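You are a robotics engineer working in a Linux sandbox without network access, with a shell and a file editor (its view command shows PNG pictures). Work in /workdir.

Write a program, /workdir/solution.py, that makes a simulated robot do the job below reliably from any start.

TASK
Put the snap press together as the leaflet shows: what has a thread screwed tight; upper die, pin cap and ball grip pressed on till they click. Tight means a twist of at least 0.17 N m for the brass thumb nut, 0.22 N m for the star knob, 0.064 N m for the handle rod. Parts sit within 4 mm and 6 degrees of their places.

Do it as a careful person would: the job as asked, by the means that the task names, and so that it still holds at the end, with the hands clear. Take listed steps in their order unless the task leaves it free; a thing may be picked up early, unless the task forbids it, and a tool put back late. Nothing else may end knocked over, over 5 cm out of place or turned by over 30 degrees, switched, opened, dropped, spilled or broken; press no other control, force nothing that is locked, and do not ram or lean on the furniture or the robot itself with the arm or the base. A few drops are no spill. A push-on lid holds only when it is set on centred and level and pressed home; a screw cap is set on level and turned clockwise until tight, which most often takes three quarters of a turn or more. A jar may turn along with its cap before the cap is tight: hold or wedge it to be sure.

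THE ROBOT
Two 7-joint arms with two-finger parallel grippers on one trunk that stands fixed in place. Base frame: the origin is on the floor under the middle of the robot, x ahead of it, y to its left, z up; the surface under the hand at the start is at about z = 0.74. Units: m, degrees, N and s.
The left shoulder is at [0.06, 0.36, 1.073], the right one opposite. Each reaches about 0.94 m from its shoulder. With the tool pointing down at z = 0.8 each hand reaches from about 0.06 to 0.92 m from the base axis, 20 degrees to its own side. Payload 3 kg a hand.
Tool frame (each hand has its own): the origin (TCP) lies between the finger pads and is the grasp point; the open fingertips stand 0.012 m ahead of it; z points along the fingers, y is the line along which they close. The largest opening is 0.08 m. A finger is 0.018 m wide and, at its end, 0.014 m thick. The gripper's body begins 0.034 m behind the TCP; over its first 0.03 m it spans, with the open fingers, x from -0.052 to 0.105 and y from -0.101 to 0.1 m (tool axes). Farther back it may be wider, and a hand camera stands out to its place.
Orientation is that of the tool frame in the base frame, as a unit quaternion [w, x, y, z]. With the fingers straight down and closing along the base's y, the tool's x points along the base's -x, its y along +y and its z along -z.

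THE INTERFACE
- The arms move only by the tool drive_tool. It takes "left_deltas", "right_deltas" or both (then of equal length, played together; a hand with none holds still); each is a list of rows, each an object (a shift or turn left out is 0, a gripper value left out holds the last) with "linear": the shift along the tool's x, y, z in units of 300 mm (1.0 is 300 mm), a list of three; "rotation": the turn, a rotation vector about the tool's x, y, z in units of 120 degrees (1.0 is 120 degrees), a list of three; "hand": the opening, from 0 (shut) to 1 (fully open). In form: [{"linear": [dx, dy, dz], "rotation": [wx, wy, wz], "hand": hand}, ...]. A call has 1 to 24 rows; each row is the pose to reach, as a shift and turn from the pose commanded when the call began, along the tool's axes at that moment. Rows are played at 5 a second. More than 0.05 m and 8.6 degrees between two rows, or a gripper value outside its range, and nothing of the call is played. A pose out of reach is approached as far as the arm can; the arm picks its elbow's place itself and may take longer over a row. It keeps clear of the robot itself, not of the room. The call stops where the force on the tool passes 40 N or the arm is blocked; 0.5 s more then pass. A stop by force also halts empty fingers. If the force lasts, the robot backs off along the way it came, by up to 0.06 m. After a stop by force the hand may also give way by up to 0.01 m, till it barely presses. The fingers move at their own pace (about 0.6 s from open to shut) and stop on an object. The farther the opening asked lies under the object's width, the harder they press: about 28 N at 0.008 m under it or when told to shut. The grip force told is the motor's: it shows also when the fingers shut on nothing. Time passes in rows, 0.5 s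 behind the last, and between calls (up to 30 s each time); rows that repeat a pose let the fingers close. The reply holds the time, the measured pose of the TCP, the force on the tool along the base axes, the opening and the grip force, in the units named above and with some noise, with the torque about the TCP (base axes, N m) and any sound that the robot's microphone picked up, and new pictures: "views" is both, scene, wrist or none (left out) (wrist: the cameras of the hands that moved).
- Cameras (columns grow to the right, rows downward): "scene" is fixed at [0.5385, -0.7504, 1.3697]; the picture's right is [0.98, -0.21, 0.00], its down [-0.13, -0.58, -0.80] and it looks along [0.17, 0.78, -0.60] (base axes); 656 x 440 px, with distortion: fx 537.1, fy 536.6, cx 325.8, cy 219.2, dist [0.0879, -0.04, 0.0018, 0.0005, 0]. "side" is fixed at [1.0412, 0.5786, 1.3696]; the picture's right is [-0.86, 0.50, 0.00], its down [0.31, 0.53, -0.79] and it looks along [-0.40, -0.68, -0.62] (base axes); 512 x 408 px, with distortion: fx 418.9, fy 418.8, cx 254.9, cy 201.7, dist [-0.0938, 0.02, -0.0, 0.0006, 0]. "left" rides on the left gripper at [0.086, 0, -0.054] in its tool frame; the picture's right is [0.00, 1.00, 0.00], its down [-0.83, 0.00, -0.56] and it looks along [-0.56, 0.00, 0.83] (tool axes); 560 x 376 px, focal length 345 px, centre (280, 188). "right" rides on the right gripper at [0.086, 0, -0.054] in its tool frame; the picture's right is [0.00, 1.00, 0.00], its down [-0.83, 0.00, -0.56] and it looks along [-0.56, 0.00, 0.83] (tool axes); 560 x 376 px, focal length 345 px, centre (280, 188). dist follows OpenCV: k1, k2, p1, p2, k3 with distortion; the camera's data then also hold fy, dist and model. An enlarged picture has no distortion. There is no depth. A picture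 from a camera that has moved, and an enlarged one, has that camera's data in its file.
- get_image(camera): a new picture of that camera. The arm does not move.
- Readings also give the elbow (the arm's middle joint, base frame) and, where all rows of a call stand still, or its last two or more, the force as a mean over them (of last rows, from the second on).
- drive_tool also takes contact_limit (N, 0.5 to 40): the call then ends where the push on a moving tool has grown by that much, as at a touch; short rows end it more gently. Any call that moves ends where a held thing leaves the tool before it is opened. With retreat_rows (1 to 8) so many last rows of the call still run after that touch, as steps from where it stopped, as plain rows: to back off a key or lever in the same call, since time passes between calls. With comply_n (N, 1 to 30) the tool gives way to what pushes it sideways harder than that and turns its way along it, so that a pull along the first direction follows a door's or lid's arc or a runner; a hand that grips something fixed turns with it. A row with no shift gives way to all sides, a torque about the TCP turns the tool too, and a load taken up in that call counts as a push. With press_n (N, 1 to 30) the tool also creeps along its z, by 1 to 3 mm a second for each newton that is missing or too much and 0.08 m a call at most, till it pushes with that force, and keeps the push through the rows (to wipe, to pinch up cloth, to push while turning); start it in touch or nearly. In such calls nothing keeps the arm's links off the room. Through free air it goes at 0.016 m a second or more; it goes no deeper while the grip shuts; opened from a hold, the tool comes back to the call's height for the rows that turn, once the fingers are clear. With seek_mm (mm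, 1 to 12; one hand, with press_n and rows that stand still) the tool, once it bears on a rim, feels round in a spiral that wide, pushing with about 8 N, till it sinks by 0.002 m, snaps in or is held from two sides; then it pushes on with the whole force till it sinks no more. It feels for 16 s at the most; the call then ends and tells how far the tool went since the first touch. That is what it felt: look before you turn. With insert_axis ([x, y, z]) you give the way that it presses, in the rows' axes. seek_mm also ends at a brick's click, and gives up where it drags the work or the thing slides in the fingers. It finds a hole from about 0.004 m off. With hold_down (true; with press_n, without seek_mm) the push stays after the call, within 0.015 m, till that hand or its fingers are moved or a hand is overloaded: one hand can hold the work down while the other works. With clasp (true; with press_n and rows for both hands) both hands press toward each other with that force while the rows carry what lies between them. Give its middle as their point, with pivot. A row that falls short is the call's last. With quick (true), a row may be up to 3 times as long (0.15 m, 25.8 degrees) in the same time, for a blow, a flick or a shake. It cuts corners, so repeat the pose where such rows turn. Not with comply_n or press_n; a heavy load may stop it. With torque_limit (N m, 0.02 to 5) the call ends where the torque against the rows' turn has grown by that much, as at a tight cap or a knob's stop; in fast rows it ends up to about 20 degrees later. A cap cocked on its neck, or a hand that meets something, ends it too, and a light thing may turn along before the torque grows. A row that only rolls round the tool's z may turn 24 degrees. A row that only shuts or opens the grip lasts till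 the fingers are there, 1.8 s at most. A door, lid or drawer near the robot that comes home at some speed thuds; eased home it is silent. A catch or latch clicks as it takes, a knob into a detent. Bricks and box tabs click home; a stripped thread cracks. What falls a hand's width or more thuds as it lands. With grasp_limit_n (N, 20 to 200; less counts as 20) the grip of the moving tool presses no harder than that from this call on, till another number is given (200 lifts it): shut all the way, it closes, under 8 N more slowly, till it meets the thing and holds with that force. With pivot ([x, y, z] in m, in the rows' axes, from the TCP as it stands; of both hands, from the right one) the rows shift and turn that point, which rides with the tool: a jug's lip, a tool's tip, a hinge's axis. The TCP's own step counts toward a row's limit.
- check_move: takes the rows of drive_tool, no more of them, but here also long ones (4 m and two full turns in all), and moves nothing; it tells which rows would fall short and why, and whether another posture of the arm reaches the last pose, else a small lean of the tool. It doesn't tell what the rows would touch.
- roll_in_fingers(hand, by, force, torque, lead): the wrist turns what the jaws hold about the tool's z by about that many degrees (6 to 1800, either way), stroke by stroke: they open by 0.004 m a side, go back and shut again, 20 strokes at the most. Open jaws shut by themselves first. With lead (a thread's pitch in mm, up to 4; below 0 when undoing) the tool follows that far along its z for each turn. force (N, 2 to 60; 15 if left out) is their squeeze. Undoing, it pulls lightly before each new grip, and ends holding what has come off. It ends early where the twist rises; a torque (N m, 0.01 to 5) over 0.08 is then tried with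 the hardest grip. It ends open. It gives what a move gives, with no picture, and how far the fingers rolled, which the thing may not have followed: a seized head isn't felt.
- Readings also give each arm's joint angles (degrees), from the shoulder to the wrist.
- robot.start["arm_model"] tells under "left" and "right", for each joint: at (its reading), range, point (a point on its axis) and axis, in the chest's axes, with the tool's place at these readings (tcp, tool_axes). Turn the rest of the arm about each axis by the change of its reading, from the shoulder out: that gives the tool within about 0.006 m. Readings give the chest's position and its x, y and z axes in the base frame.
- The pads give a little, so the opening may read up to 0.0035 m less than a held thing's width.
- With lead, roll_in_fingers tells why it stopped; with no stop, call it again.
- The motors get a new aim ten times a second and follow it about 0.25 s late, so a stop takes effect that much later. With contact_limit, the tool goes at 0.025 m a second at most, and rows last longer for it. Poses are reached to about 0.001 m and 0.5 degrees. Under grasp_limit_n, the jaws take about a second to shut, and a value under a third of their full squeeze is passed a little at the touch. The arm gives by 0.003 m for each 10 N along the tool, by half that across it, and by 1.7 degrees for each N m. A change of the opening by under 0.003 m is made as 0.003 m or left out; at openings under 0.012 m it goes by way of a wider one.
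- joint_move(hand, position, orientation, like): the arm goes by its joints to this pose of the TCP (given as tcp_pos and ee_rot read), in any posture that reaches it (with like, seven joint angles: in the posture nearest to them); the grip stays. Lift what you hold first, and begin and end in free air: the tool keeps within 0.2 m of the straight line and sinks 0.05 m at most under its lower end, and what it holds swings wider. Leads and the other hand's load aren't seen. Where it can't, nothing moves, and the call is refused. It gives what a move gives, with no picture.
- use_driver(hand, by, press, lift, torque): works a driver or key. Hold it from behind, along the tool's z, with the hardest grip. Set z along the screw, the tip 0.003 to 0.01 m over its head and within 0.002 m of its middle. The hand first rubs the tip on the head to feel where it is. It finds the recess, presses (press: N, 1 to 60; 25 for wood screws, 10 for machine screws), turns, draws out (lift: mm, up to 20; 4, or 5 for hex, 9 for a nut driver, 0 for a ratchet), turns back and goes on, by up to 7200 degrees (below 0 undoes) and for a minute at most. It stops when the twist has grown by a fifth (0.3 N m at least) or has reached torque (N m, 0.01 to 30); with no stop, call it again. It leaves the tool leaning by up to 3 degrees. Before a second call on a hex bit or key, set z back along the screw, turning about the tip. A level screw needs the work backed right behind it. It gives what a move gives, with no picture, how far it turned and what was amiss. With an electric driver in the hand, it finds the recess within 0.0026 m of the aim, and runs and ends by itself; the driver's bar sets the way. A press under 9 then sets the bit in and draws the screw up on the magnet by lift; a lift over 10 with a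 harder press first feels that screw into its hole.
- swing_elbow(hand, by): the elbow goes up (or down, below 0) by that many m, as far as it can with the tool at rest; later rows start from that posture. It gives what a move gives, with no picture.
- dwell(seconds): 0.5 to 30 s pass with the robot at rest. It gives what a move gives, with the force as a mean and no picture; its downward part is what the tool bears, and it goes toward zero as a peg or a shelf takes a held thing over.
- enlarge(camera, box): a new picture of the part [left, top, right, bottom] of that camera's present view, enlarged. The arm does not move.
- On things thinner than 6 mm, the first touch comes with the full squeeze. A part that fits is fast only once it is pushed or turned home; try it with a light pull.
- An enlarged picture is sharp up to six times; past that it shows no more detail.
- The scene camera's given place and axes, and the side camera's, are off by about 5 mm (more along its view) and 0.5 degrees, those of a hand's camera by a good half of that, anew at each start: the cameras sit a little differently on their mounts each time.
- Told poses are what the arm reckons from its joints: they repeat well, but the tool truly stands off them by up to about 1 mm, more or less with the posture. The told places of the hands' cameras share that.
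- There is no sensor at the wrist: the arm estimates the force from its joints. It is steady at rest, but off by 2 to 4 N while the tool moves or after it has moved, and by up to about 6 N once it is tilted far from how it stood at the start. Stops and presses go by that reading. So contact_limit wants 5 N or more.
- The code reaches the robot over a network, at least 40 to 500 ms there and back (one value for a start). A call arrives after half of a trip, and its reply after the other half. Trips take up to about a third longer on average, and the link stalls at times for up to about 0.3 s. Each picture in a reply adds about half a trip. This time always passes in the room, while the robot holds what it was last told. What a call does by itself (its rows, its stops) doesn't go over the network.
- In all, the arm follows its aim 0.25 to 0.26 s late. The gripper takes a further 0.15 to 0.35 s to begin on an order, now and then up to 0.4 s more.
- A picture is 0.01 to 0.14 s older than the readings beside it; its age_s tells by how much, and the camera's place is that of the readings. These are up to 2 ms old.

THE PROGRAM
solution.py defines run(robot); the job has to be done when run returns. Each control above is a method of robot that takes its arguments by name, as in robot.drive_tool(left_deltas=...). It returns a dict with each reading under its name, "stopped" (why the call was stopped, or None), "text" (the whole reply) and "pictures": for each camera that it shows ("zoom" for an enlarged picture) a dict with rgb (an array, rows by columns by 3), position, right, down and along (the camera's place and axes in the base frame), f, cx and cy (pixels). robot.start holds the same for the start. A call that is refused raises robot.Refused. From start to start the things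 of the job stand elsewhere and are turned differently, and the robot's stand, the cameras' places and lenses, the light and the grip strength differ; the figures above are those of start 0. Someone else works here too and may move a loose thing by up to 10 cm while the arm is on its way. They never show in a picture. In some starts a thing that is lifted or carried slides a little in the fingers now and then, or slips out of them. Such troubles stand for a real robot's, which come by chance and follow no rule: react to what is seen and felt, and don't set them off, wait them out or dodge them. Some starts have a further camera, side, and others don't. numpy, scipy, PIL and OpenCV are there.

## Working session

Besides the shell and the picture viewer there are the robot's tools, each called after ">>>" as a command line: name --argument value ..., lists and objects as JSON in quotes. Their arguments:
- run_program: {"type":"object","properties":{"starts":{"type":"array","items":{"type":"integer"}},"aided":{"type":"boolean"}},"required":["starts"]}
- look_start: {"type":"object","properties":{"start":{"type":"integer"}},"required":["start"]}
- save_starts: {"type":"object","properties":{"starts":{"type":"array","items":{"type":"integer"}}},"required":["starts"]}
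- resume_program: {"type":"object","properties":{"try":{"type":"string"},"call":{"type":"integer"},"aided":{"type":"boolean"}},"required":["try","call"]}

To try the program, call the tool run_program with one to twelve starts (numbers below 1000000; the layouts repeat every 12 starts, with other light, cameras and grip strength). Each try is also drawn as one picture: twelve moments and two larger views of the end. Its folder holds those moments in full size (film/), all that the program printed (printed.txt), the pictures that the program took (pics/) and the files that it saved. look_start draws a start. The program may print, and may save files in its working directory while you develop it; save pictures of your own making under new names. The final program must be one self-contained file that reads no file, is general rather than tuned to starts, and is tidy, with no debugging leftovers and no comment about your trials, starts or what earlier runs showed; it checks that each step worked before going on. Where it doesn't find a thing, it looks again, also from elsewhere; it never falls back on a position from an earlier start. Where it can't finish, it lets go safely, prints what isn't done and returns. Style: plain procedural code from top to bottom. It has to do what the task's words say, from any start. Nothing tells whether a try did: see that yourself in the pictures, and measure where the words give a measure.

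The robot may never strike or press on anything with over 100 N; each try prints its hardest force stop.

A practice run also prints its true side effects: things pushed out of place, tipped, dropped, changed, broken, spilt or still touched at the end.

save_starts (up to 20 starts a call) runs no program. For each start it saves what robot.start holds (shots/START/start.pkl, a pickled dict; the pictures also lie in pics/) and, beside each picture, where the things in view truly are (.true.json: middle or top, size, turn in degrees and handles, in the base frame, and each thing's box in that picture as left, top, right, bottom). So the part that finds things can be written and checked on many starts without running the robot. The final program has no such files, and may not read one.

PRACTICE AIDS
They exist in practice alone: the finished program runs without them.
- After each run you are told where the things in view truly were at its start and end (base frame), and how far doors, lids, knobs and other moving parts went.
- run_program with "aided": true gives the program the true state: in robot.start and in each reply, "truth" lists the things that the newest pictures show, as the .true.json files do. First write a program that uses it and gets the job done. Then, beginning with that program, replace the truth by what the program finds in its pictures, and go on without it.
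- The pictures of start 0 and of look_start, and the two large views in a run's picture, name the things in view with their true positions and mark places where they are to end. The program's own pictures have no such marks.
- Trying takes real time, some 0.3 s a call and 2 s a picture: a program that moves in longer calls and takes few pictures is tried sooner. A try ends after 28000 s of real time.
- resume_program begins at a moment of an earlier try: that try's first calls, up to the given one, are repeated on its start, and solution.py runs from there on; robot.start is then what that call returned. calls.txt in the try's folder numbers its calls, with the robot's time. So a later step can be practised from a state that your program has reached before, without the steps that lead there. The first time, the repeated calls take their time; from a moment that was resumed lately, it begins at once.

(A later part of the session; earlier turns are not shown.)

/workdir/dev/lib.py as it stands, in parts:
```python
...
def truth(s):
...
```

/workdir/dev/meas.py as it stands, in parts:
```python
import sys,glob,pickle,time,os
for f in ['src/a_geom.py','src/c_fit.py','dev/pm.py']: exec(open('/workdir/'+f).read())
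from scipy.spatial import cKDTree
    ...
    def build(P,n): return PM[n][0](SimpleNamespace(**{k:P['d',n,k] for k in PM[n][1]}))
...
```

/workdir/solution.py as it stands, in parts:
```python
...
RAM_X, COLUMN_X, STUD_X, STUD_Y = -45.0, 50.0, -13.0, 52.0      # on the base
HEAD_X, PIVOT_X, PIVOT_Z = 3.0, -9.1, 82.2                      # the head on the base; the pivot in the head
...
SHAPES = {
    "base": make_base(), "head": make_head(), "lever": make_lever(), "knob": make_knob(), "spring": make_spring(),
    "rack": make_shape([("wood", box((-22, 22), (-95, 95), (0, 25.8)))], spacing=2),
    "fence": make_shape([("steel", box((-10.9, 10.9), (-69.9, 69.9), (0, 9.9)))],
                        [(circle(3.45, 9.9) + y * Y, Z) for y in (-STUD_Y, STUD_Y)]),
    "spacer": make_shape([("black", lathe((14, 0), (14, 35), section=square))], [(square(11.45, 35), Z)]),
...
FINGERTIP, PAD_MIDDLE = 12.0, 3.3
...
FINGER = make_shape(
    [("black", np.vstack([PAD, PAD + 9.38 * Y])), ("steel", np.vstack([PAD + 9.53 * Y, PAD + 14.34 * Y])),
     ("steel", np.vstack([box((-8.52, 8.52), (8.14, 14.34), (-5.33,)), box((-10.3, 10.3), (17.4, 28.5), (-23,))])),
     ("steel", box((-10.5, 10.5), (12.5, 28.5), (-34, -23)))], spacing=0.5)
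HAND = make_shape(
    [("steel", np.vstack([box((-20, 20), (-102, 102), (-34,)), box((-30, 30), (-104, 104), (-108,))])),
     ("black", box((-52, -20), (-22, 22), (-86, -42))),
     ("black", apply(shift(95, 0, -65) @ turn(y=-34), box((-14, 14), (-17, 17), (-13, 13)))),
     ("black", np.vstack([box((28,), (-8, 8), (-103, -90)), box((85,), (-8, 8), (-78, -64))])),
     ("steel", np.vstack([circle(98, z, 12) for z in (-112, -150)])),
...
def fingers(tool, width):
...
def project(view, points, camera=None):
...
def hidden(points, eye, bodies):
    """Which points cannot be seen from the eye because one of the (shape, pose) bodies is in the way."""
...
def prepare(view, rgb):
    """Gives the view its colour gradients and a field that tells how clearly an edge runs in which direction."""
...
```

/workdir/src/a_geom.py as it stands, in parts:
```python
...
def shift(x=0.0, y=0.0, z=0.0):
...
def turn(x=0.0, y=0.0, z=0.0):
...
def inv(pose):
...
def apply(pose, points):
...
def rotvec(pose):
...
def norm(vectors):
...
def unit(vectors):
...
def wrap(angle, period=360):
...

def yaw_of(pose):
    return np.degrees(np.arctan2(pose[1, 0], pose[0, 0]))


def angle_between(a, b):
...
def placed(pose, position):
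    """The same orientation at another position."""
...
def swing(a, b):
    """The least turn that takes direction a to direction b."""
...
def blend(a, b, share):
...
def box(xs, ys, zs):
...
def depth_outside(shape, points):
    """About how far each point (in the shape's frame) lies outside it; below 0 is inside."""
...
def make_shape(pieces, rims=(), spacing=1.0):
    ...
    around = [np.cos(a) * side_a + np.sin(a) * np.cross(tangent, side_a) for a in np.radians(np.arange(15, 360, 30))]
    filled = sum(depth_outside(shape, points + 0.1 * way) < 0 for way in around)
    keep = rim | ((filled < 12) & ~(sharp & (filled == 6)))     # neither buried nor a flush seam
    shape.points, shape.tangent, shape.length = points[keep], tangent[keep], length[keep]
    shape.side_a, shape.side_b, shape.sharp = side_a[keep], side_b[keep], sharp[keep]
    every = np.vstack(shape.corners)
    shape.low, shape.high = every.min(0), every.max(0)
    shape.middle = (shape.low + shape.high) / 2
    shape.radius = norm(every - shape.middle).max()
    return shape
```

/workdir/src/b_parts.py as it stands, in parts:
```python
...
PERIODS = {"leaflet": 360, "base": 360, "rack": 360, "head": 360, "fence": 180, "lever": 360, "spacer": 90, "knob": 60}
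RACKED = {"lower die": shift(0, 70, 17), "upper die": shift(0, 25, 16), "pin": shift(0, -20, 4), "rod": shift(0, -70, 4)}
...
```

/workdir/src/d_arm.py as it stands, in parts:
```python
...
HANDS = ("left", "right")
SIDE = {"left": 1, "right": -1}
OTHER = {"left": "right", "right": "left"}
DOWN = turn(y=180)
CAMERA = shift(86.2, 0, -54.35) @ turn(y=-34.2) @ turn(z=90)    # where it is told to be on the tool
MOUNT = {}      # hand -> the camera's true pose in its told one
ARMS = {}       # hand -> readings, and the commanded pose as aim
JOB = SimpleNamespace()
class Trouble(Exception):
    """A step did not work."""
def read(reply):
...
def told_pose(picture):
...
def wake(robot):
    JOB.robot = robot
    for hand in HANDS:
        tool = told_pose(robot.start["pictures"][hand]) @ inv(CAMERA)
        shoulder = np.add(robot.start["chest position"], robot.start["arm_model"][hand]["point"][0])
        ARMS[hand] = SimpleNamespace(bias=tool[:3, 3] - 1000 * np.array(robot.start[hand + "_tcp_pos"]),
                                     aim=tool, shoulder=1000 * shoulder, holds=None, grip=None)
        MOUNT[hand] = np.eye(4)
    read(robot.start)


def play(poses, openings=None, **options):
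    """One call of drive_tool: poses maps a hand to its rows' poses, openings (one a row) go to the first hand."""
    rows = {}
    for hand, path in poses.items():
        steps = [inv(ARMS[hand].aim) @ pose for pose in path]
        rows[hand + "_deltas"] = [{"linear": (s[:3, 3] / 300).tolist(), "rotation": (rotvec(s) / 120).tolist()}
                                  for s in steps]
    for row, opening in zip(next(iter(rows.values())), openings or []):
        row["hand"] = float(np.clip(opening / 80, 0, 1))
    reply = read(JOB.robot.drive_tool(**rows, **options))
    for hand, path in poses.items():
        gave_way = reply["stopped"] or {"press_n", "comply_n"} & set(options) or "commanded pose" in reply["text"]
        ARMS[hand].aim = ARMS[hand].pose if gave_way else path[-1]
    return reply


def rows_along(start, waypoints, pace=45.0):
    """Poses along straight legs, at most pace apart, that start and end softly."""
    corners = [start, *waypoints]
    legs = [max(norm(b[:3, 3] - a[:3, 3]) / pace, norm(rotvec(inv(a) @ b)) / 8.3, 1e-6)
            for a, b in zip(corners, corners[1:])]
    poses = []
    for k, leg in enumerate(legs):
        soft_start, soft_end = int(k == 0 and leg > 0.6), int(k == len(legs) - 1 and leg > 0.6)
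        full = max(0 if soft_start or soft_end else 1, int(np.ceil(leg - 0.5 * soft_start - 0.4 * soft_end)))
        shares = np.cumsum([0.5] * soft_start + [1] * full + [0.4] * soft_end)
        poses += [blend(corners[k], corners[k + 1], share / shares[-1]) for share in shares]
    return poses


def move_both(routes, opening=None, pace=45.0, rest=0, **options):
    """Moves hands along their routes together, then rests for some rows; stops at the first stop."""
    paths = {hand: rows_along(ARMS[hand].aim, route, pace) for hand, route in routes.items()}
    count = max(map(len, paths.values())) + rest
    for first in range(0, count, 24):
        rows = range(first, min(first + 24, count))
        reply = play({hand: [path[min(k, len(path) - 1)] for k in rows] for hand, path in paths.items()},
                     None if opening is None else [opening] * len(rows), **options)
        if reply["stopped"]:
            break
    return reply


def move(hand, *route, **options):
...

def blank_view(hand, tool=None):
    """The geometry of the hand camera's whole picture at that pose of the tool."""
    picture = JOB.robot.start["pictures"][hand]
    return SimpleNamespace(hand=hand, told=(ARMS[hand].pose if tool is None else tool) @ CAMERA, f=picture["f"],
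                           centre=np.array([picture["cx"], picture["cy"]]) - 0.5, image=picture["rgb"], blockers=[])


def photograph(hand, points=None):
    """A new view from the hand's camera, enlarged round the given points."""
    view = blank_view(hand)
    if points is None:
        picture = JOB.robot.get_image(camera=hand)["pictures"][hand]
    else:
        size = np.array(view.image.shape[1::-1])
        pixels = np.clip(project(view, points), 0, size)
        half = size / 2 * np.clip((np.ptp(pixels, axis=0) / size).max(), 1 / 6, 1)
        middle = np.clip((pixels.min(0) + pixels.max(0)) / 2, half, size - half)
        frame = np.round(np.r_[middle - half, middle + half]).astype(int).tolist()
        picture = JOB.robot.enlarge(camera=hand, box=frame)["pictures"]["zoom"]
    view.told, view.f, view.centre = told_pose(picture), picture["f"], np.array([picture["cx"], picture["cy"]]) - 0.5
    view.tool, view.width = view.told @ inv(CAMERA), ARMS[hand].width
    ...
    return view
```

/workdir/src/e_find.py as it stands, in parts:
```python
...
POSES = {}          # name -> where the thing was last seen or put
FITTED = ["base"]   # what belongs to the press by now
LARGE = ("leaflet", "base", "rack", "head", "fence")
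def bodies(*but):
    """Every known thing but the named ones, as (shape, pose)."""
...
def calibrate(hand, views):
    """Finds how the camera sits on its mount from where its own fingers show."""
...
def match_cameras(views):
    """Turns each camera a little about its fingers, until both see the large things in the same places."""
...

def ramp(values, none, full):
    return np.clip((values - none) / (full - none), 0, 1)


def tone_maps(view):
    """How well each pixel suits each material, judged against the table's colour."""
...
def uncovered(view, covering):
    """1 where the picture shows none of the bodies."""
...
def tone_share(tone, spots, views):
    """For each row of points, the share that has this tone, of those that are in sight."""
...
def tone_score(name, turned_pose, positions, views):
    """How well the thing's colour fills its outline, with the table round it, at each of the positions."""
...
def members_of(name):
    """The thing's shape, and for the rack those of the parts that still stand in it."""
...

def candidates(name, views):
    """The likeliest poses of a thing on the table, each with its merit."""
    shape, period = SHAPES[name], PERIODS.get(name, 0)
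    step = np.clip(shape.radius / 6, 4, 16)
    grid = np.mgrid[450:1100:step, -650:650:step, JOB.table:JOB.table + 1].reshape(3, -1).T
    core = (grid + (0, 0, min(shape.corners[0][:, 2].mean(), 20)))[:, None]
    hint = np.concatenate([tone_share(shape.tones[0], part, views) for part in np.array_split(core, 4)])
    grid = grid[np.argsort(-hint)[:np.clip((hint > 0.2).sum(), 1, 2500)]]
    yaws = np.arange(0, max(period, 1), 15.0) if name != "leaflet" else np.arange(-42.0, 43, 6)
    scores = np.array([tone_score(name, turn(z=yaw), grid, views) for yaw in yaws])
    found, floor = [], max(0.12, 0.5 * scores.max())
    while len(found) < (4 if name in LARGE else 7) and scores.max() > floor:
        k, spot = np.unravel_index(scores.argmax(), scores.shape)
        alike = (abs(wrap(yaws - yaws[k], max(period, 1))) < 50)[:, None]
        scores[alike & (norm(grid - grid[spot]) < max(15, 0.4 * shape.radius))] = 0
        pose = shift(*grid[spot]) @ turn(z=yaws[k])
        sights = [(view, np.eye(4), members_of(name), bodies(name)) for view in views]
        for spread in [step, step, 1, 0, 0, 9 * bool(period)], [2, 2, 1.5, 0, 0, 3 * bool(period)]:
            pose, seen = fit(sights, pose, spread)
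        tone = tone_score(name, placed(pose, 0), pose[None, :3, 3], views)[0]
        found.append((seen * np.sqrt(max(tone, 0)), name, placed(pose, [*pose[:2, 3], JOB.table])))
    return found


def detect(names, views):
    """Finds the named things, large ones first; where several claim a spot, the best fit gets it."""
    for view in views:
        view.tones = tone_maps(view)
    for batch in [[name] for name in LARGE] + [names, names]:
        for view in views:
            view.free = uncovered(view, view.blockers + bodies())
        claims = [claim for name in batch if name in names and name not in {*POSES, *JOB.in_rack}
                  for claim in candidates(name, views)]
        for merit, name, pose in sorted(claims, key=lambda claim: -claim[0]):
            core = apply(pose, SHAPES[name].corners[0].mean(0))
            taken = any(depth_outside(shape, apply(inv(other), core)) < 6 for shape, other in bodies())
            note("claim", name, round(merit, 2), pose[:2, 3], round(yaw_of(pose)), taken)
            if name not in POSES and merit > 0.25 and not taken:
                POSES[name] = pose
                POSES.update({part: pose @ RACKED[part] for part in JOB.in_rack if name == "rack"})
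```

View /workdir/pics/m1.png

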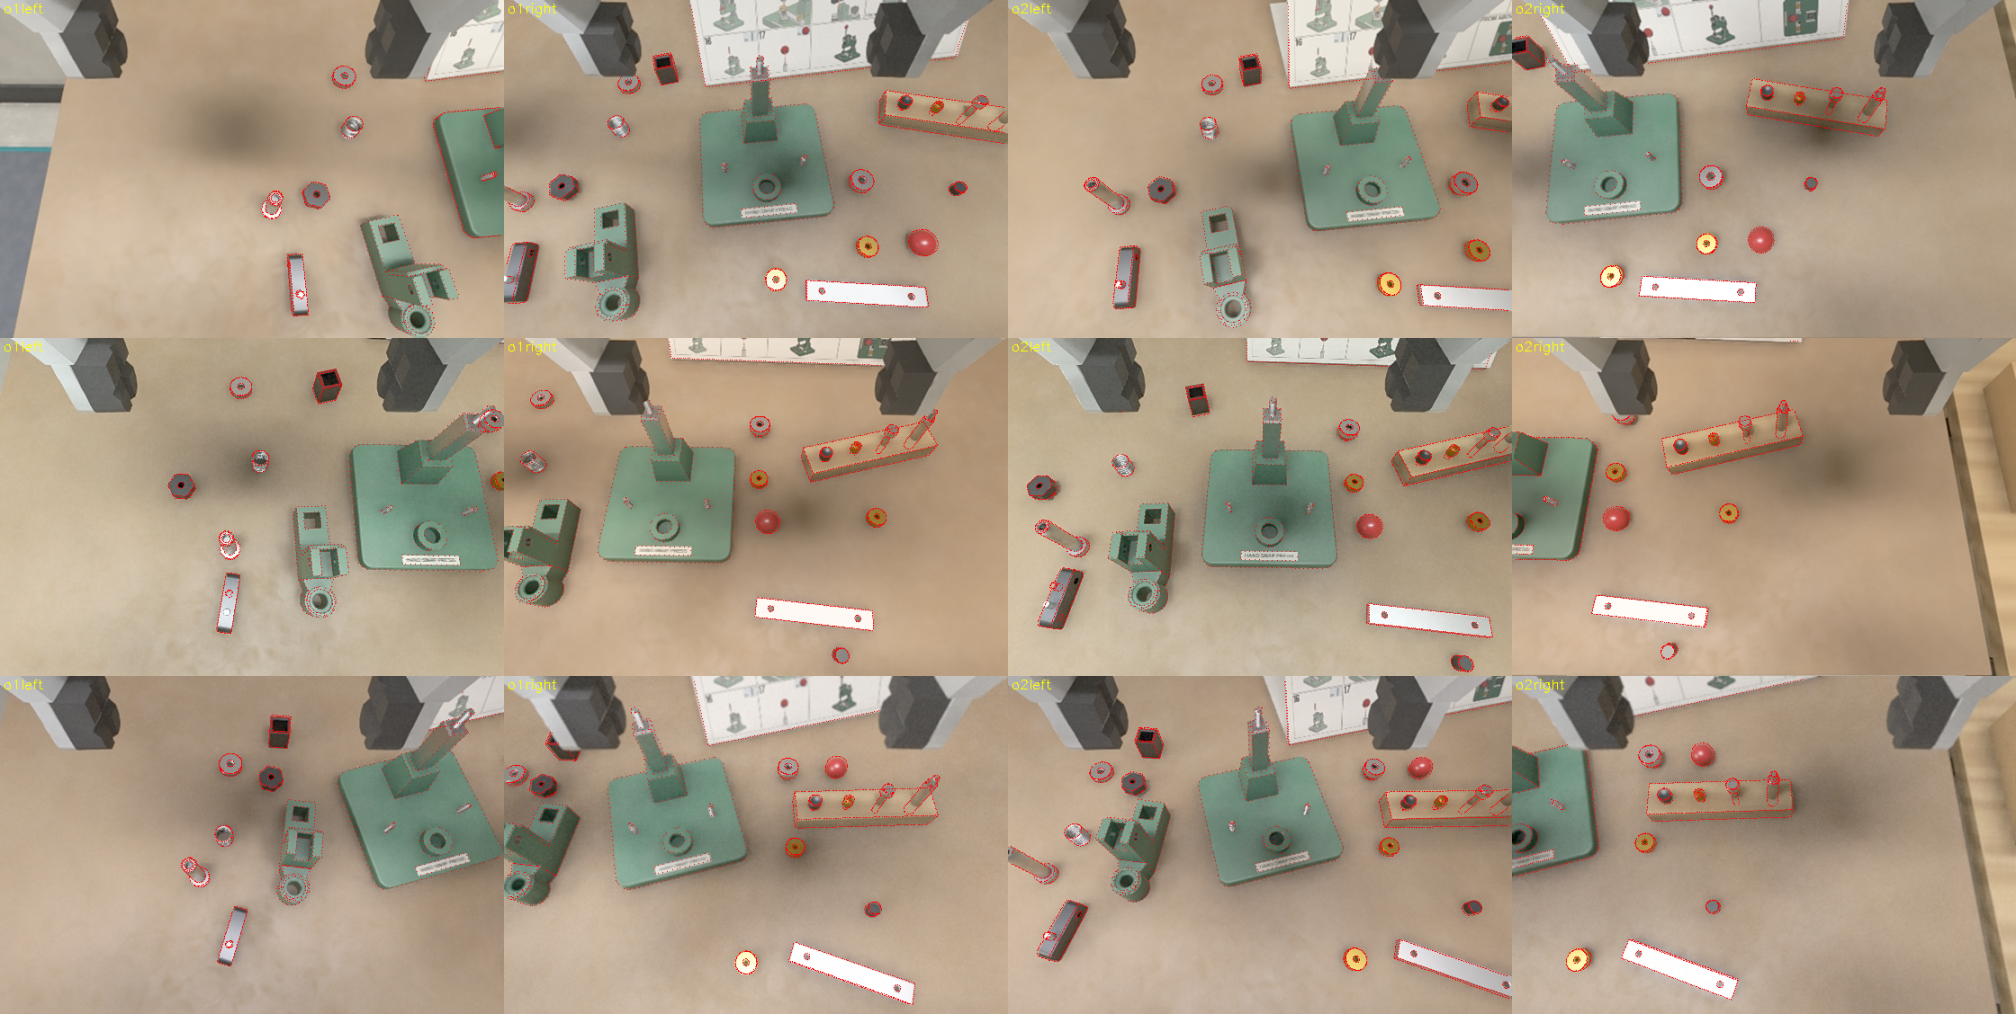

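```bash
cd /workdir && python3 - <<'EOF'
s=open('src/e_find.py').read()
a=s.index('def candidates')
s=s[:a]+'''def candidates(name, views):
    """The likeliest poses of a thing on the table, each with its merit."""
    shape = SHAPES[name]
    ends = (0, 180) if name in ("rack", "lever") else (0,)      # these look much the same either way round
    period = PERIODS.get(name, 1) / len(ends)
    step = np.clip(shape.radius / 6, 4, 16)
    grid = np.mgrid[450:1100:step, -650:650:step, JOB.table:JOB.table + 1].reshape(3, -1).T
    core = (grid + (0, 0, min(shape.corners[0][:, 2].mean(), 20)))[:, None]
    hint = np.concatenate([tone_share(shape.tones[0], part, views) for part in np.array_split(core, 4)])
    grid = grid[np.argsort(-hint)[:np.clip((hint > 0.2).sum(), 1, 2500)]]
    yaws = np.arange(0, period, 15.0) if name != "leaflet" else np.arange(-42.0, 43, 6)
    scores = np.array([tone_score(name, turn(z=yaw), grid, views) for yaw in yaws])
    sights = [(view, np.eye(4), members_of(name), bodies(name)) for view in views]
    found, floor = [], max(0.12, 0.4 * scores.max())
    while len(found) < len(ends) * (4 if name in LARGE else 6) and scores.max() > floor:
        k, spot = np.unravel_index(scores.argmax(), scores.shape)
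        alike = (abs(wrap(yaws - yaws[k], period)) < 50)[:, None]
        scores[alike & (norm(grid - grid[spot]) < max(15, 0.4 * shape.radius))] = 0
        rough, _ = fit(sights, shift(*grid[spot]) @ turn(z=yaws[k]), [step, step, 1, 0, 0, 9 * (period > 1)])
        for end in ends:
            pose, seen = fit(sights, rough @ turn(z=end), [step / 2, step / 2, 1.5, 0, 0, 3 * (period > 1)])
            tone = tone_score(name, placed(pose, 0), pose[None, :3, 3], views)[0]
            found.append((seen * np.sqrt(tone), name, placed(pose, [*pose[:2, 3], JOB.table])))
    return found


def detect(names, views):
    """Finds the named things, large and clear ones first; where several claim a spot, the best fit gets it."""
    for view in views:
        view.tones = tone_maps(view)
    for batch, least in [([name], 0.25) for name in LARGE] + [(names, 0.45), (names, 0.38), (names, 0.3)]:
        for view in views:
            view.free = uncovered(view, view.blockers + bodies())
        claims = [claim for name in batch if name in names and name not in {*POSES, *JOB.in_rack}
                  for claim in candidates(name, views)]
        for merit, name, pose in sorted(claims, key=lambda claim: -claim[0]):
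            core = apply(pose, SHAPES[name].corners[0].mean(0))
            taken = any(depth_outside(shape, apply(inv(other), core)) < 6 for shape, other in bodies())
            note("claim", name, round(merit, 2), pose[:2, 3], round(yaw_of(pose)), taken)
            if name not in POSES and merit > least and not taken:
                POSES[name] = pose
                POSES.update({part: pose @ RACKED[part] for part in JOB.in_rack if name == "rack"})
'''
open('src/e_find.py','w').write(s)

s=open('src/d_arm.py').read()
a=s.index('def photograph')
s=s[:a]+'''def view_of(hand, picture):
    told, other = told_pose(picture), ARMS[OTHER[hand]]
    view = SimpleNamespace(hand=hand, told=told, tool=told @ inv(CAMERA), width=ARMS[hand].width, f=picture["f"],
                           centre=np.array([picture["cx"], picture["cy"]]) - 0.5)
    view.blockers = fingers(view.tool, view.width) + fingers(other.pose, other.width) + [(HAND, other.pose)]
    prepare(view, picture["rgb"])
    return view


def photograph(hand, points=None):
    """A new view from the hand's camera, enlarged round the given points."""
    if points is None:
        return view_of(hand, JOB.robot.get_image(camera=hand)["pictures"][hand])
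    whole = blank_view(hand)
    size = np.array(whole.image.shape[1::-1])
    pixels = np.clip(project(whole, points), 0, size)
    half = size / 2 * np.clip((np.ptp(pixels, axis=0) / size).max(), 1 / 6, 1)
    middle = np.clip((pixels.min(0) + pixels.max(0)) / 2, half, size - half)
    frame = np.round(np.r_[middle - half, middle + half]).astype(int).tolist()
    return view_of(hand, JOB.robot.enlarge(camera=hand, box=frame)["pictures"]["zoom"])
'''
open('src/d_arm.py','w').write(s)
s=open('src/a_geom.py').read()
s=s.replace('''    shape.radius = norm(every - shape.middle).max()
''','''    shape.radius = norm(every - shape.middle).max()
    shape.feelers = shape.points[np.unique((shape.points / 2.5).round(), axis=0, return_index=True)[1]]
''')
s+='''

def gap(these, those, limit):
    """About the least distance between two lists of (shape, pose) bodies, up to a limit."""
    for a, b in itertools.product(these, those):
        if norm(apply(a[1], a[0].middle) - apply(b[1], b[0].middle)) < a[0].radius + b[0].radius + limit:
            for (shape, pose), (other, other_pose) in (a, b), (b, a):
                points = apply(inv(pose) @ other_pose, other.feelers)
                points = points[((points > shape.low - limit) & (points < shape.high + limit)).all(1)]
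                if len(points):
                    limit = max(0.0, min(limit, depth_outside(shape, points).min()))
        if limit == 0:
            break
    return limit
'''
open('src/a_geom.py','w').write(s)
EOF
cat > src/f_plan.py <<'EOF'


# ---------------------------------------------------------------- planning moves

def posture(hand, tool):
    """With the elbow up: the mm of reach to spare, the wrist's bend, and its roll from the middle of its range."""
    axis = tool[:3, 2]
    to_flange = tool[:3, 3] - 207 * axis - ARMS[hand].shoulder
    out = unit(to_flange - axis * (axis @ to_flange))
    spare = 712 - norm(to_flange - 88 * out)
    for _ in range(2):
        to_wrist = to_flange - 88 * out
        span, along = norm(to_wrist), unit(to_wrist)
        dip = np.arccos(np.clip((span ** 2 + 392.7 ** 2 - 326.6 ** 2) / (2 * span * 392.7), -1, 1)) + np.radians(12)
        forearm = along * np.cos(dip) - unit(Z - along * along[2]) * np.sin(dip)
        out = unit(forearm - axis * (axis @ forearm))
    roll = np.degrees(np.arctan2(-SIDE[hand] * out @ tool[:3, 1], -out @ tool[:3, 0]))
    return min(spare, 716 - span), angle_between(forearm, axis), wrap(roll + 45)


def strain(hand, tool):
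    """How awkward a pose is for the arm; infinite where it is out of reach."""
    spare, bend, roll = posture(hand, tool)
    if spare < 0 or abs(roll) > 152:
        return np.inf
    return 30 * ramp(spare, 20, 0) + 40 * ramp(bend, 35, 5) + 15 * ramp(abs(roll), 115, 152) + abs(roll) / 40


def clearance(hand, tool, opening, limit, but=(), load=None):
    """The room round the hand, and round a (shape, grip) load if given, at that pose."""
    other = ARMS[OTHER[hand]]
    mine = [(HAND, tool), *fingers(tool, opening)] + ([(load[0], tool @ load[1])] if load else [])
    lowest = min(apply(pose, shape.feelers)[:, 2].min() for shape, pose in mine)
    things = bodies(*but) + [(HAND, other.pose), *fingers(other.pose, other.width)]
    return gap(mine, things, np.clip(lowest - JOB.table, 0, limit))


def sweep(hand, start, goal):
    """Poses from start to goal, with the wrist on a straight line and rolling the way that its joint allows."""
    tip = rotvec(swing(start[:3, 2], goal[:3, 2]))
    twist = rotvec(inv(turn(*tip) @ start) @ goal)[2]
    ends = [apply(pose, -207 * Z) for pose in (start, goal)]
    routes = []
    for roll in twist, twist - np.copysign(360, twist):
        count = int(max(abs(roll) / 16, norm(tip) / 8, norm(ends[1] - ends[0]) / 40)) + 1
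        routes.append([placed(turn(*(tip * s)) @ start @ turn(z=roll * s), ends[0] + (ends[1] - ends[0]) * s)
                       @ shift(z=207) for s in np.linspace(0, 1, count + 1)])
    return min(routes, key=lambda route: max(155, *(abs(posture(hand, pose)[2]) for pose in route)))


def reachable(hand, route):
    picks = np.unique(np.linspace(0, len(route) - 1, 24).round().astype(int))
    reply = JOB.robot.check_move(**{hand + "_deltas": as_rows(hand, [route[k] for k in picks])})
    note("check", reply["text"][:300])
    return "fall short" not in reply["text"]


def route_to(hand, goal, opening):
    """The lowest way to the goal that keeps the hand and its load clear of everything."""
    arm = ARMS[hand]
    load = (SHAPES[arm.holds], arm.grip) if arm.holds else None

    def room(pose):
        return clearance(hand, pose, max(opening, arm.width), 22, [arm.holds], load)

    needed = min(room(arm.aim), room(goal)) - 1
    heights = arm.aim[2, 3], goal[2, 3]
    for height in [min(heights), *np.arange(max(heights), JOB.table + 480, 30)]:
        route = sweep(hand, *(shift(z=max(0, height - pose[2, 3])) @ pose for pose in (arm.aim, goal)))
        between = route[1:-1] + [blend(a, b, 0.5) for a, b in zip(route, route[1:])]
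        if all(room(pose) > (needed if len(route) < 3 else 20) for pose in between):
            return route + [goal]
    raise Trouble(f"the {hand} hand has no clear way")


def travel(hand, goal, opening=None):
    route = route_to(hand, goal, opening or 0)
    if not reachable(hand, route):
        raise Trouble(f"the {hand} arm cannot follow its way")
    reply = move(hand, *route, opening=opening, rest=1)
    if reply["stopped"] or norm(ARMS[hand].pose[:3, 3] - goal[:3, 3]) > 4:
        raise Trouble(f"the {hand} arm did not get where it was sent")


def park(hand):
    spot = shift(480, 450 * SIDE[hand], JOB.table + 310) @ DOWN
    if norm(ARMS[hand].aim[:3, 3] - spot[:3, 3]) > 20:
        travel(hand, spot)


def cheapest(options, extra_cost):
    """Of (cost, option) pairs, the one that is cheapest with its extra cost, which takes long to work out."""
    best = np.inf, None
    for cost, option in sorted(options, key=lambda pair: pair[0]):
        if cost >= best[0]:
            break
        best = min(best, (cost + extra_cost(option), option), key=lambda pair: pair[0])
    return best


def crowding(hand, tool, way, opening, things):
    """The cost of what is near the hand at that pose and on its straight way out; infinite if they touch."""
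    least = 9.0
    for distance in [0, *np.linspace(5, norm(way), 2 + int(norm(way) / 15))]:
        pose = shift(*(unit(way) * distance)) @ tool
        mine = [(HAND, pose), *fingers(pose, opening)]
        floor = min(apply(at, shape.feelers)[:, 2].min() - 4 * (shape is HAND) for shape, at in mine) - JOB.table
        room = min(gap(mine[:1], things, least + 2) - 2, gap(mine[1:], things, least), floor)
        if room < (1.5 if distance else 0.6):
            return np.inf
        least = min(least, room if distance else least)
    return 25 * ramp(least, 6, 1.5) + 5 * ramp(least, 9, 6)


def best_pose(hand, name, grips, ways, opening, pose):
    """The best of these grips (part in tool) on a part at that pose, as (cost, tool pose)."""
    others = bodies(name)
    shape = SHAPES[name]
    marks = apply(pose, shape.middle + np.outer((-0.3, 0, 0.45), (0, 0, shape.high[2] - shape.low[2])))

    def extra_cost(tool):
        eye = apply(shift(*ways) @ tool, CAMERA[:3, 3])
        return crowding(hand, tool, ways, opening, others + [(shape, pose)]) + 8 * hidden(marks, eye, others).sum()

    tools = [pose @ inv(grip) for grip in grips]
    return cheapest([(max(strain(hand, tool), strain(hand, shift(*ways) @ tool)), tool) for tool in tools], extra_cost)
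EOF
python3 - <<'EOF'
s=open('/workdir/src/d_arm.py').read()
s=s.replace('''def play(poses''','''def as_rows(hand, path):
    steps = [inv(ARMS[hand].aim) @ pose for pose in path]
    return [{"linear": (step[:3, 3] / 300).tolist(), "rotation": (rotvec(step) / 120).tolist()} for step in steps]


def play(poses''')
a=s.index('    rows = {}\n'); b=s.index('    for row, opening in zip')
s=s[:a]+'''    rows = {hand + "_deltas": as_rows(hand, path) for hand, path in poses.items()}
'''+s[b:]
a=s.index('def rows_along'); b=s.index('def move_both')
s=s[:a]+'''def rows_along(start, waypoints, pace):
    """Poses through the waypoints, at most pace apart, that start and end softly and keep to sharp corners."""
    corners = [start, *waypoints]
    shifts = np.diff([pose[:3, 3] for pose in corners], axis=0)
    turns = np.array([norm(rotvec(inv(a) @ b)) for a, b in zip(corners, corners[1:])])
    clock = np.r_[0, np.cumsum(np.maximum(norm(shifts) / pace, turns / 8.3) + 1e-6)]
    moving = np.flatnonzero(norm(shifts) > 0.01)
    stops = [0, *(clock[k] for j, k in zip(moving, moving[1:]) if angle_between(shifts[j], shifts[k]) > 35), clock[-1]]
    poses = []
    for begin, end in zip(stops, stops[1:]):
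        soft = int(end - begin > 0.6 and pace > 8)
        weights = np.cumsum([0.5] * soft + [1] * max(1 - soft, int(np.ceil(end - begin - 0.9 * soft))) + [0.4] * soft)
        for moment in begin + (end - begin) * weights / weights[-1]:
            k = min(np.searchsorted(clock, moment), len(clock) - 1)
            poses.append(blend(corners[k - 1], corners[k], ramp(moment, clock[k - 1], clock[k])))
    return poses


'''+s[b:]
open('/workdir/src/d_arm.py','w').write(s)
s=open('/workdir/src/e_find.py').read()
r='''def ramp(values, none, full):
    return np.clip((values - none) / (full - none), 0, 1)


'''
s=s.replace(r,''); open('/workdir/src/e_find.py','w').write(s)
s=open('/workdir/src/a_geom.py').read().replace('def yaw_of',r+'def yaw_of'); open('/workdir/src/a_geom.py','w').write(s)
EOF
cat > src/g_work.py <<'EOF'


# ---------------------------------------------------------------- handling parts

# Where each part may be gripped: the middle of the pads in the part's frame, the width there, and the
# part's turn under a hand that closes along its y.
HOLDS = {
    "holder": [((0, 0, 22.7), 30, 0)], "lower die": [((0, 0, 20.2), 17, 0)],
    "fence": [((0, y, 10.7), 21.8, 90) for y in (-34, 34)],
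    "first nut": [((0, 0, 12.7), 24.7, 0)], "second nut": [((0, 0, 12.7), 24.7, 0)],
    "spacer": [((0, 0, 29), 28, 0)], "head": [((-6, 0, 80), 35.9, 0)], "collar": [((0, 0, 10.5), 33, 0)],
    "knob": [((0, 0, 19.5), 31.5, 0)], "spring": [((0, 0, 22), 22.8, 0)], "ram": [((0, 0, 72), 16, 0)],
    "lever": [((-8, 0, 15), 16, 0)], "rod": [((0, 0, 57), 14, 0)], "ball": [((0, 0, 13.3), 32, 0)],
    "cap": [((0, 0, 13.5), 16, 0)], "pin": [((0, 0, 53), 16, 0)], "upper die": [((0, 0, 21.5), 13, 0)],
}

# Where each part goes: what carries it, its pose on that, and how far it slides in.
SEATS = {
    "holder": ("base", shift(RAM_X, 0, 18.8), 12), "lower die": ("holder", shift(z=12.6), 9),
    "fence": ("base", shift(STUD_X, 0, 19.8), 21.8),
    "first nut": ("base", shift(STUD_X, STUD_Y, 29.7), 11.9), "second nut": ("base", shift(STUD_X, -STUD_Y, 29.7), 11.9),
    "spacer": ("base", shift(COLUMN_X, 0, 62.6), 93.1), "head": ("base", shift(HEAD_X, 0, 97.6), 58.1),
    "collar": ("base", shift(COLUMN_X, 0, 133.5), 22.2), "knob": ("base", shift(COLUMN_X, 0, 141.3), 14.4),
    "spring": ("head", shift(RAM_X - HEAD_X, 0, 34.8), 4),
}


def grips_on(name, hold, lean):
    """The part's poses in the tool for one hold and lean of the hand, in sets that differ only by its symmetry."""
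    spot, _, yaw = hold
    period = PERIODS.get(name, 15)
    corner = 4.7 * (abs(np.cos(np.radians(lean))) + abs(np.sin(np.radians(lean))) - 1)    # of the leaning pad
    middle = shift(*spot) @ shift(z=corner * (name != "ball"))
    return [[inv(turn(z=spin) @ middle @ turn(z=yaw + side) @ turn(y=lean) @ DOWN @ shift(z=-PAD_MIDDLE))
             for spin in range(0, 360, period)] for side in ((0, 180) if period == 360 else (0,))]


def seat_of(name):
    """Where the part belongs now, and the way from there out to where it hovers."""
    carrier, local, depth = SEATS[name]
    return POSES[carrier] @ local, Z * (depth + 7)


def way_up(name):
    return Z * 48.0


def plan_carry(name, goal, way, hands=HANDS):
    """The best way to carry a loose part to a goal in one hand, as (cost, hand, hold, pick pose)."""
    def cost_of(option):
        hand, hold, grips = option
        cost = best_pose(hand, name, grips, way, hold[1] + 5, goal)[0]
        return cost if cost == np.inf else cost + best_pose(hand, name, grips, way_up(name), hold[1] + 9, POSES[name])[0]

    def least_strain(hand, grips):
        return sum(min(strain(hand, pose @ inv(grip)) for grip in grips) for pose in (goal, POSES[name]))

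    options = [(abs(lean) * 1.2 + least_strain(hand, grips), (hand, hold, grips))
               for hand in hands for hold in HOLDS[name] for lean in (0, 7, -7, 14, -14, 21, -21, -30, -40, -50, -58)
               for grips in grips_on(name, hold, lean)]
    cost, option = cheapest(options, cost_of)
    if option is None:
        return cost, None, None, None
    hand, hold, grips = option
    return cost, hand, hold, best_pose(hand, name, grips, way_up(name), hold[1] + 9, POSES[name])[1]


def bounds(name, pose, margin):
    shape = SHAPES[name]
    return apply(pose, box(*np.c_[shape.low - margin, shape.high + margin]))


def close_in(hand, goal, way, distances):
    """Nears a pose against the way in steps, making up each time for what the arm stood off."""
    arm = ARMS[hand]
    for distance in distances:
        off = arm.pose[:3, 3] - arm.aim[:3, 3]
        askew = placed(arm.aim, 0) @ inv(placed(arm.pose, 0))
        reply = move(hand, placed(askew @ goal, goal[:3, 3] + unit(way) * distance - off), pace=12)
        note("close_in", distance, arm.pose[:3, 3] - goal[:3, 3], rotvec(arm.pose @ inv(goal)), arm.force)
        if reply["stopped"]:
            raise Trouble(f"the {hand} hand was stopped on its way in")


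def set_opening(hand, opening, **options):
    return move(hand, ARMS[hand].aim, opening=opening, **options)


def take(hand, name, hold, pick):
    """Looks closely at a loose part, grips it and lifts it."""
    arm, way = ARMS[hand], way_up(name)
    grip = inv(pick) @ POSES[name]
    park(OTHER[hand])
    travel(hand, shift(*way) @ pick, opening=hold[1] + 9)
    view = photograph(hand, bounds(name, POSES[name], 7))
    sights = [(view, np.eye(4), members_of(name), bodies(name))]
    pose, seen = fit(sights, POSES[name], [3, 3, 0.3, 0, 0, 4 * (name in PERIODS)])
    note("take", name, seen, six(pose), six(pose) - six(POSES[name]))
    if seen < 0.35:
        raise Trouble(f"the {name} is not where it was")
    POSES[name] = pose
    close_in(hand, pose @ inv(grip), way, (14, 0))
    set_opening(hand, 0)
    note("gripped", arm.width, hold[1], arm.force)
    if not -4 < arm.width - hold[1] < 2:
        raise Trouble(f"the grip on the {name} failed")
    arm.holds, arm.grip = name, inv(arm.pose) @ pose
    arm.grip = shift(y=-apply(arm.grip, hold[0])[1]) @ arm.grip
    if name in JOB.in_rack:
        JOB.in_rack.remove(name)
    move(hand, shift(*way) @ arm.aim, pace=15)
    note("lifted", arm.width, arm.force)


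def look_at_press(hand, spot, name):
    """Updates the press's pose from pictures that show the spot; gives the pictures."""
    arm = ARMS[hand]
    near = spot + box((-16, 16), (-16, 16), (-12, 5))
    if name:
        near = np.vstack([near, bounds(name, arm.pose @ arm.grip if arm.holds else POSES[name], 3)])
    views = [photograph(hand), photograph(hand, near)]
    members = [(SHAPES[part], POSES[part]) for part in FITTED]
    sights = [(view, np.eye(4), members, bodies(*FITTED)) for view in views]
    change, seen = fit(sights, np.eye(4), [2, 2, 1, 0.1, 0.1, 0.6], pivot=spot)
    note("press", seen, apply(change, spot) - spot, rotvec(change))
    if seen < 0.3:
        raise Trouble("the press is not where it was")
    level = shift(*apply(change, spot)) @ turn(z=yaw_of(change)) @ shift(*-spot)
    POSES.update({part: level @ POSES[part] for part in FITTED})
    return views


def look_at_grip(hand, views):
    arm = ARMS[hand]
    sights = [(view, arm.pose, members_of(arm.holds), bodies(arm.holds)) for view in views]
    grip, seen = fit(sights, arm.grip, [1, 0.2, 1, 0.2, 2, 0.2], pivot=PAD_MIDDLE * Z)
    note("grip", seen, six(grip @ inv(arm.grip)))
    if seen < 0.3:
        raise Trouble(f"the {arm.holds} does not show in the hand")
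    arm.grip = grip


def aligned(name, seat, pose):
    """Of the seat's turns that the part's symmetry allows, the one nearest to the pose."""
    spin = yaw_of(inv(seat) @ pose)
    return seat @ turn(z=spin - (wrap(spin, PERIODS[name]) if name in PERIODS else 0))


def bring(hand, goal, way):
    arm = ARMS[hand]
    grips = [arm.grip @ turn(z=spin) for spin in range(0, 360, PERIODS.get(arm.holds, 10))]
    _, tool = best_pose(hand, arm.holds, grips, way, arm.width + 6.4, goal)
    if tool is None:
        raise Trouble(f"the {arm.holds} cannot be put in place as it is held")
    travel(hand, shift(*way) @ tool)


def line_up(hand):
    """Brings the held part just before its seat; gives the tool's pose for when it is home, and the way out."""
    arm = ARMS[hand]
    name = arm.holds
    seat, way = seat_of(name)
    bring(hand, seat, way)
    mouth = apply(seat, (COLUMN_X - HEAD_X) * X * (name == "head")) + way - 7 * unit(way)
    look_at_grip(hand, look_at_press(hand, mouth, name))
    seat, way = seat_of(name)
    home = aligned(name, seat, arm.pose @ arm.grip) @ inv(arm.grip)
    close_in(hand, home, way, norm(way) - np.array([2, 3.5, 5]))
    return home, way


def short_of(hand, home, way):
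    return (ARMS[hand].pose[:3, 3] - home[:3, 3]) @ unit(way)


def advance(hand, way, distance, pace, limit):
    reply = move(hand, shift(*(-unit(way) * distance)) @ ARMS[hand].aim, pace=pace, contact_limit=limit)
    return reply


def slide_home(hand, home, way):
    arm = ARMS[hand]
    for _ in range(3):
        for stop_at, pace in (short_of(hand, home, way) - 5, 1.2), (3, 3.5), (-3, 1.0):
            if short_of(hand, home, way) > stop_at + 0.5:
                reply = advance(hand, way, short_of(hand, home, way) - stop_at, pace, 7)
                note("slide", arm.pose[:3, 3] - home[:3, 3], arm.force, arm.torque)
                if reply["stopped"]:
                    break
        if short_of(hand, home, way) < 1.5:
            return
        move(hand, arm.aim, rest=2, press_n=10, seek_mm=3, insert_axis=(-unit(way) @ arm.aim[:3, :3]).tolist())
        note("SEEK", arm.pose[:3, 3] - home[:3, 3], arm.force)
    if short_of(hand, home, way) > 1.5:
        raise Trouble(f"the {arm.holds} does not go home")


def let_go(hand, way):
    arm = ARMS[hand]
    POSES[arm.holds] = arm.pose @ arm.grip
    move(hand, arm.pose)
    arm.holds = None
    set_opening(hand, arm.width + 6.4)
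    move(hand, shift(*way) @ arm.aim, pace=15, rest=1)


def check_seated(hand, name):
    views = look_at_press(hand, apply(POSES[name], SHAPES[name].middle), name)
    seat = aligned(name, seat_of(name)[0], POSES[name])
    sights = [(view, np.eye(4), members_of(name), bodies(name)) for view in views]
    POSES[name], seen = fit(sights, seat, [1, 1, 1, 0.5, 0.5, 2 * (name in PERIODS)])
    note("SEATED", name, seen, six(inv(seat) @ POSES[name]))
    FITTED.append(name)


def fetch(name):
    cost, hand, hold, pick = plan_carry(name, *seat_of(name))
    note("PLAN", name, cost, hand, hold, pick is not None and (pick[:3, 2], pick[:3, 0], posture(hand, pick)))
    if hand is None:
        raise Trouble(f"no way to carry the {name}")
    take(hand, name, hold, pick)
    return hand


def put_on(name):
    hand = fetch(name)
    home, way = line_up(hand)
    slide_home(hand, home, way)
    let_go(hand, unit(way) * max(35, norm(way)))
    check_seated(hand, name)


def first_look():
    views = [view_of(hand, JOB.robot.start["pictures"][hand]) for hand in HANDS]
    for left, right in ((690, 320, 18), (640, -20, 10)), ((640, 110, 10), (680, -230, 18)):
        move_both({hand: [shift(x, y, JOB.table + 330) @ turn(y=lean) @ DOWN]
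                   for hand, (x, y, lean) in zip(HANDS, (left, right))}, rest=1)
        views += [photograph(hand) for hand in HANDS]
    for hand in HANDS:
        calibrate(hand, views)
    detect(["base"], views)
    match_cameras(views)
    POSES.clear()
    detect(list(SHAPES), views)
EOF
cat > dev/hooks.py <<'EOF'


# ---- development hooks
import pickle, time, traceback, os
np.set_printoptions(precision=2, suppress=True, linewidth=200)
_N = SimpleNamespace(pic=0, call=0, t=0.0)
def six(T): return np.r_[T[:3, 3], rotvec(T)]
def _f(a):
    if isinstance(a, (float, np.floating)): return '%.2f' % a
    if isinstance(a, (tuple, list)): return '(' + ' '.join(map(_f, a)) + ')'
    return str(a)
def note(*a):
    open('log.txt', 'a').write('%d|%.0f ' % (_N.call, _N.t) + ' '.join(map(_f, a)) + '\n')
_view_of = view_of
def view_of(hand, picture):
    v = _view_of(hand, picture)
    _N.pic += 1
    o = ARMS[OTHER[hand]]
    v.name = 'p%03d' % _N.pic
    pickle.dump(dict(hand=hand, told=v.told, f=v.f, centre=v.centre, width=v.width, other=(o.pose, o.width), mount=dict(MOUNT),
                     png=cv2.imencode('.png', v.image.astype(np.uint8)[:, :, ::-1])[1]), open(v.name + '.view', 'wb'))
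    note('pic', v.name, hand)
    return v
_fit = fit
_FITS = []
def _key(shape): return next((n for n, s in {**SHAPES, 'FINGER': FINGER, 'HAND': HAND}.items() if s is shape), None)
def fit(sights, pose, spread, *a, **k):
    r = _fit(sights, pose, spread, *a, **k)
    who = traceback.extract_stack()[-2].name
    if who not in ('candidates', 'calibrate', 'match_cameras'):
        _FITS.append(dict(who=who, call=_N.call, sights=[(v.name, fr, [(_key(s), p) for s, p in m], [(_key(s), p) for s, p in o]) for v, fr, m, o in sights],
                          pose=pose, spread=spread, a=a, k=k, result=r))
    return r
def extra(r):
    return ' | '.join(l for l in r['text'].split('\n') if l and not l.startswith(('left_', 'right_', 'chest', 'time_s')) and 'joints allow' not in l)
class Spy:
    def __init__(s, robot): s.r = robot; s.start = robot.start; s.Refused = robot.Refused
    def __getattr__(s, n):
        def call(**k):
            _N.call += 1
            r = getattr(s.r, n)(**k)
            _N.t = r.get('time_s', _N.t); _N.last = r
            if n not in ('get_image', 'enlarge', 'check_move') and extra(r): note('  >', n, {a: b for a, b in k.items() if 'deltas' not in a and 'axis' not in a}, extra(r)[:400])
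            return r
        return call
def save(tag):
    pickle.dump(_FITS, open('fits.pkl', 'wb'))
    st = dict(POSES=POSES, FITTED=FITTED, MOUNT=MOUNT, ARMS=ARMS, JOB={k: v for k, v in vars(JOB).items() if k != 'robot'}, call=_N.call, pic=_N.pic)
    pickle.dump(st, open('state_%s.pkl' % tag.replace(' ', '_'), 'wb')); note('STATE', tag)
def restore(robot, st):
    JOB.robot = robot; POSES.update(st['POSES']); FITTED[:] = st['FITTED']; MOUNT.update(st['MOUNT']); ARMS.update(st['ARMS'])
    vars(JOB).update(st['JOB']); _N.call = st['call']; _N.pic = st['pic']; read(robot.start)
STATE = None
def run(robot):
    robot = Spy(robot)
    try:
        if STATE: restore(robot, pickle.loads(STATE))
        work(robot)
    except Exception:
        note(traceback.format_exc()); print(traceback.format_exc()[-300:])
    save('end')
EOF
cat > dev/build.sh <<'EOF'
#!/bin/bash
# build.sh experiment.py [state.pkl]
cd /workdir; cat src/*.py dev/hooks.py $1 > solution.py
if [ -n "$2" ]; then python3 -c "
import pickle,sys
b=open('$2','rb').read(); print('resume at call',pickle.loads(b)['call'],file=sys.stderr); print('STATE =',repr(b))" >> solution.py; fi
python3 -m py_compile solution.py
EOF
python3 - <<'EOF'
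s=open('/workdir/src/d_arm.py').read()
s=s.replace('''    picture = JOB.robot.start["pictures"][hand]
    return SimpleNamespace(hand=hand, told=(ARMS[hand].pose if tool is None else tool) @ CAMERA, f=picture["f"],
                           centre=np.array([picture["cx"], picture["cy"]]) - 0.5, image=picture["rgb"], blockers=[])
''','''    return SimpleNamespace(hand=hand, told=ARMS[hand].pose @ CAMERA, f=ARMS[hand].f, centre=ARMS[hand].size / 2)
''').replace('def blank_view(hand, tool=None):\n    """The geometry of the hand camera\'s whole picture at that pose of the tool."""','def blank_view(hand):\n    """The geometry of the hand camera\'s whole picture."""')
s=s.replace('''    whole = blank_view(hand)
    size = np.array(whole.image.shape[1::-1])
    pixels = np.clip(project(whole, points), 0, size)''','''    size = ARMS[hand].size
    pixels = np.clip(project(blank_view(hand), points), 0, size)''')
s=s.replace('''        tool = told_pose(robot.start["pictures"][hand]) @ inv(CAMERA)''','''        picture = robot.start["pictures"][hand]
        tool = told_pose(picture) @ inv(CAMERA)''').replace("holds=None, grip=None)","holds=None, grip=None,\n                                     f=picture[\"f\"], size=np.array(picture[\"rgb\"].shape[1::-1]))")
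s=s.replace("    JOB.robot = robot\n","    JOB.robot, JOB.table, JOB.in_rack = robot, 740.0, list(RACKED)\n")
open('/workdir/src/d_arm.py','w').write(s)
EOF
cat > dev/plan.py <<'EOF'
exec(open('/workdir/dev/lib.py').read())
def note(*a): pass
def world(s):
    st=pickle.load(open('/workdir/shots/%d/start.pkl'%s,'rb')); wake(SimpleNamespace(start=st)); POSES.clear(); FITTED[:]=['base']
    for n,T in truth(s): POSES[n if n!='nut' else 'second nut' if 'first nut' in POSES else 'first nut']=T
    POSES['rack']=POSES['upper die']@inv(RACKED['upper die']); POSES['rod']=POSES['rack']@RACKED['rod']
    for h in HANDS: ARMS[h].pose=ARMS[h].aim=shift(480,450*SIDE[h],1050)@DOWN
if __name__=='__main__':
  for s in map(int,sys.argv[1:]):
    world(s); out=''
    for n in SEATS:
        if n not in POSES: continue
        t=time.time(); c,h,hold,pick=plan_carry(n,*seat_of(n))
        out+='%s %s c%.0f l%.0f t%.0f; '%(n[:6],h and h[0],c,0 if h is None else np.degrees(np.arcsin(pick[2,0])),time.time()-t)
        POSES[n]=seat_of(n)[0]
    print(s,out,flush=True)
EOF
python3 dev/plan.py 0 1 2 3 & python3 dev/plan.py 8 9 10 11; wait
```

```text
8 holder l c54 l-0 t5; lower  r c73 l-14 t2; fence l c57 l-7 t0; first  l c65 l-0 t4; second r c63 l7 t3; spacer None cinf l0 t0; head l c86 l-7 t0; collar None cinf l0 t0; knob l c131 l-21 t0; spring l c51 l-7 t1; 
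0 holder r c54 l-0 t4; lower  r c62 l-7 t3; fence l c50 l-7 t0; first  l c55 l-0 t5; second r c63 l7 t4; spacer None cinf l0 t0; head r c45 l-0 t0; collar None cinf l0 t0; knob l c116 l-14 t0; spring l c40 l-0 t2; 
9 holder r c120 l-30 t1; lower  r c122 l-30 t1; fence l c49 l-7 t0; first  l c54 l-0 t3; second r c121 l-30 t2; spacer None cinf l0 t0; head l c64 l-0 t0; collar None cinf l0 t0; knob l c90 l-21 t0; spring l c47 l-7 t2; 
1 holder r c54 l-0 t4; lower  r c68 l-7 t2; fence r c56 l14 t0; first  l c55 l-0 t5; second l c63 l-7 t5; spacer None cinf l0 t0; head r c45 l-0 t0; collar l c176 l-30 t0; knob l c65 l-7 t0; spring l c41 l-0 t2; 
10 holder r c54 l-0 t3; lower  r c63 l-7 t3; fence l c70 l-7 t0; first  l c63 l-7 t4; second r c72 l7 t3; spacer None cinf l0 t0; head r c58 l-7 t0; collar None cinf l0 t0; knob l c116 l-21 t0; spring l c40 l-0 t1; 
2 holder r c54 l-0 t3; lower  r c74 l-14 t2; fence l c61 l-7 t0; first  l c63 l-7 t4; second r c64 l7 t3; spacer None cinf l0 t0; head l c49 l-0 t0; collar None cinf l0 t0; knob l c72 l-7 t0; spring l c42 l-0 t2; 
11 holder r c54 l-0 t3; lower  r c63 l-7 t2; fence l c48 l-7 t0; first  l c54 l-0 t5; second r c63 l7 t4; spacer None cinf l0 t0; head l c48 l-0 t0; collar l c110 l-14 t1; knob l c80 l-14 t0; spring l c50 l-7 t1; 
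3 holder None cinf l0 t0; lower  r c63 l-7 t2; fence l c47 l7 t0; first  l c74 l-14 t2; second r c65 l-7 t3; spacer None cinf l0 t0; head l c44 l-0 t0; collar None cinf l0 t0; knob l c54 l-0 t0; spring l c40 l-0 t2; 
```

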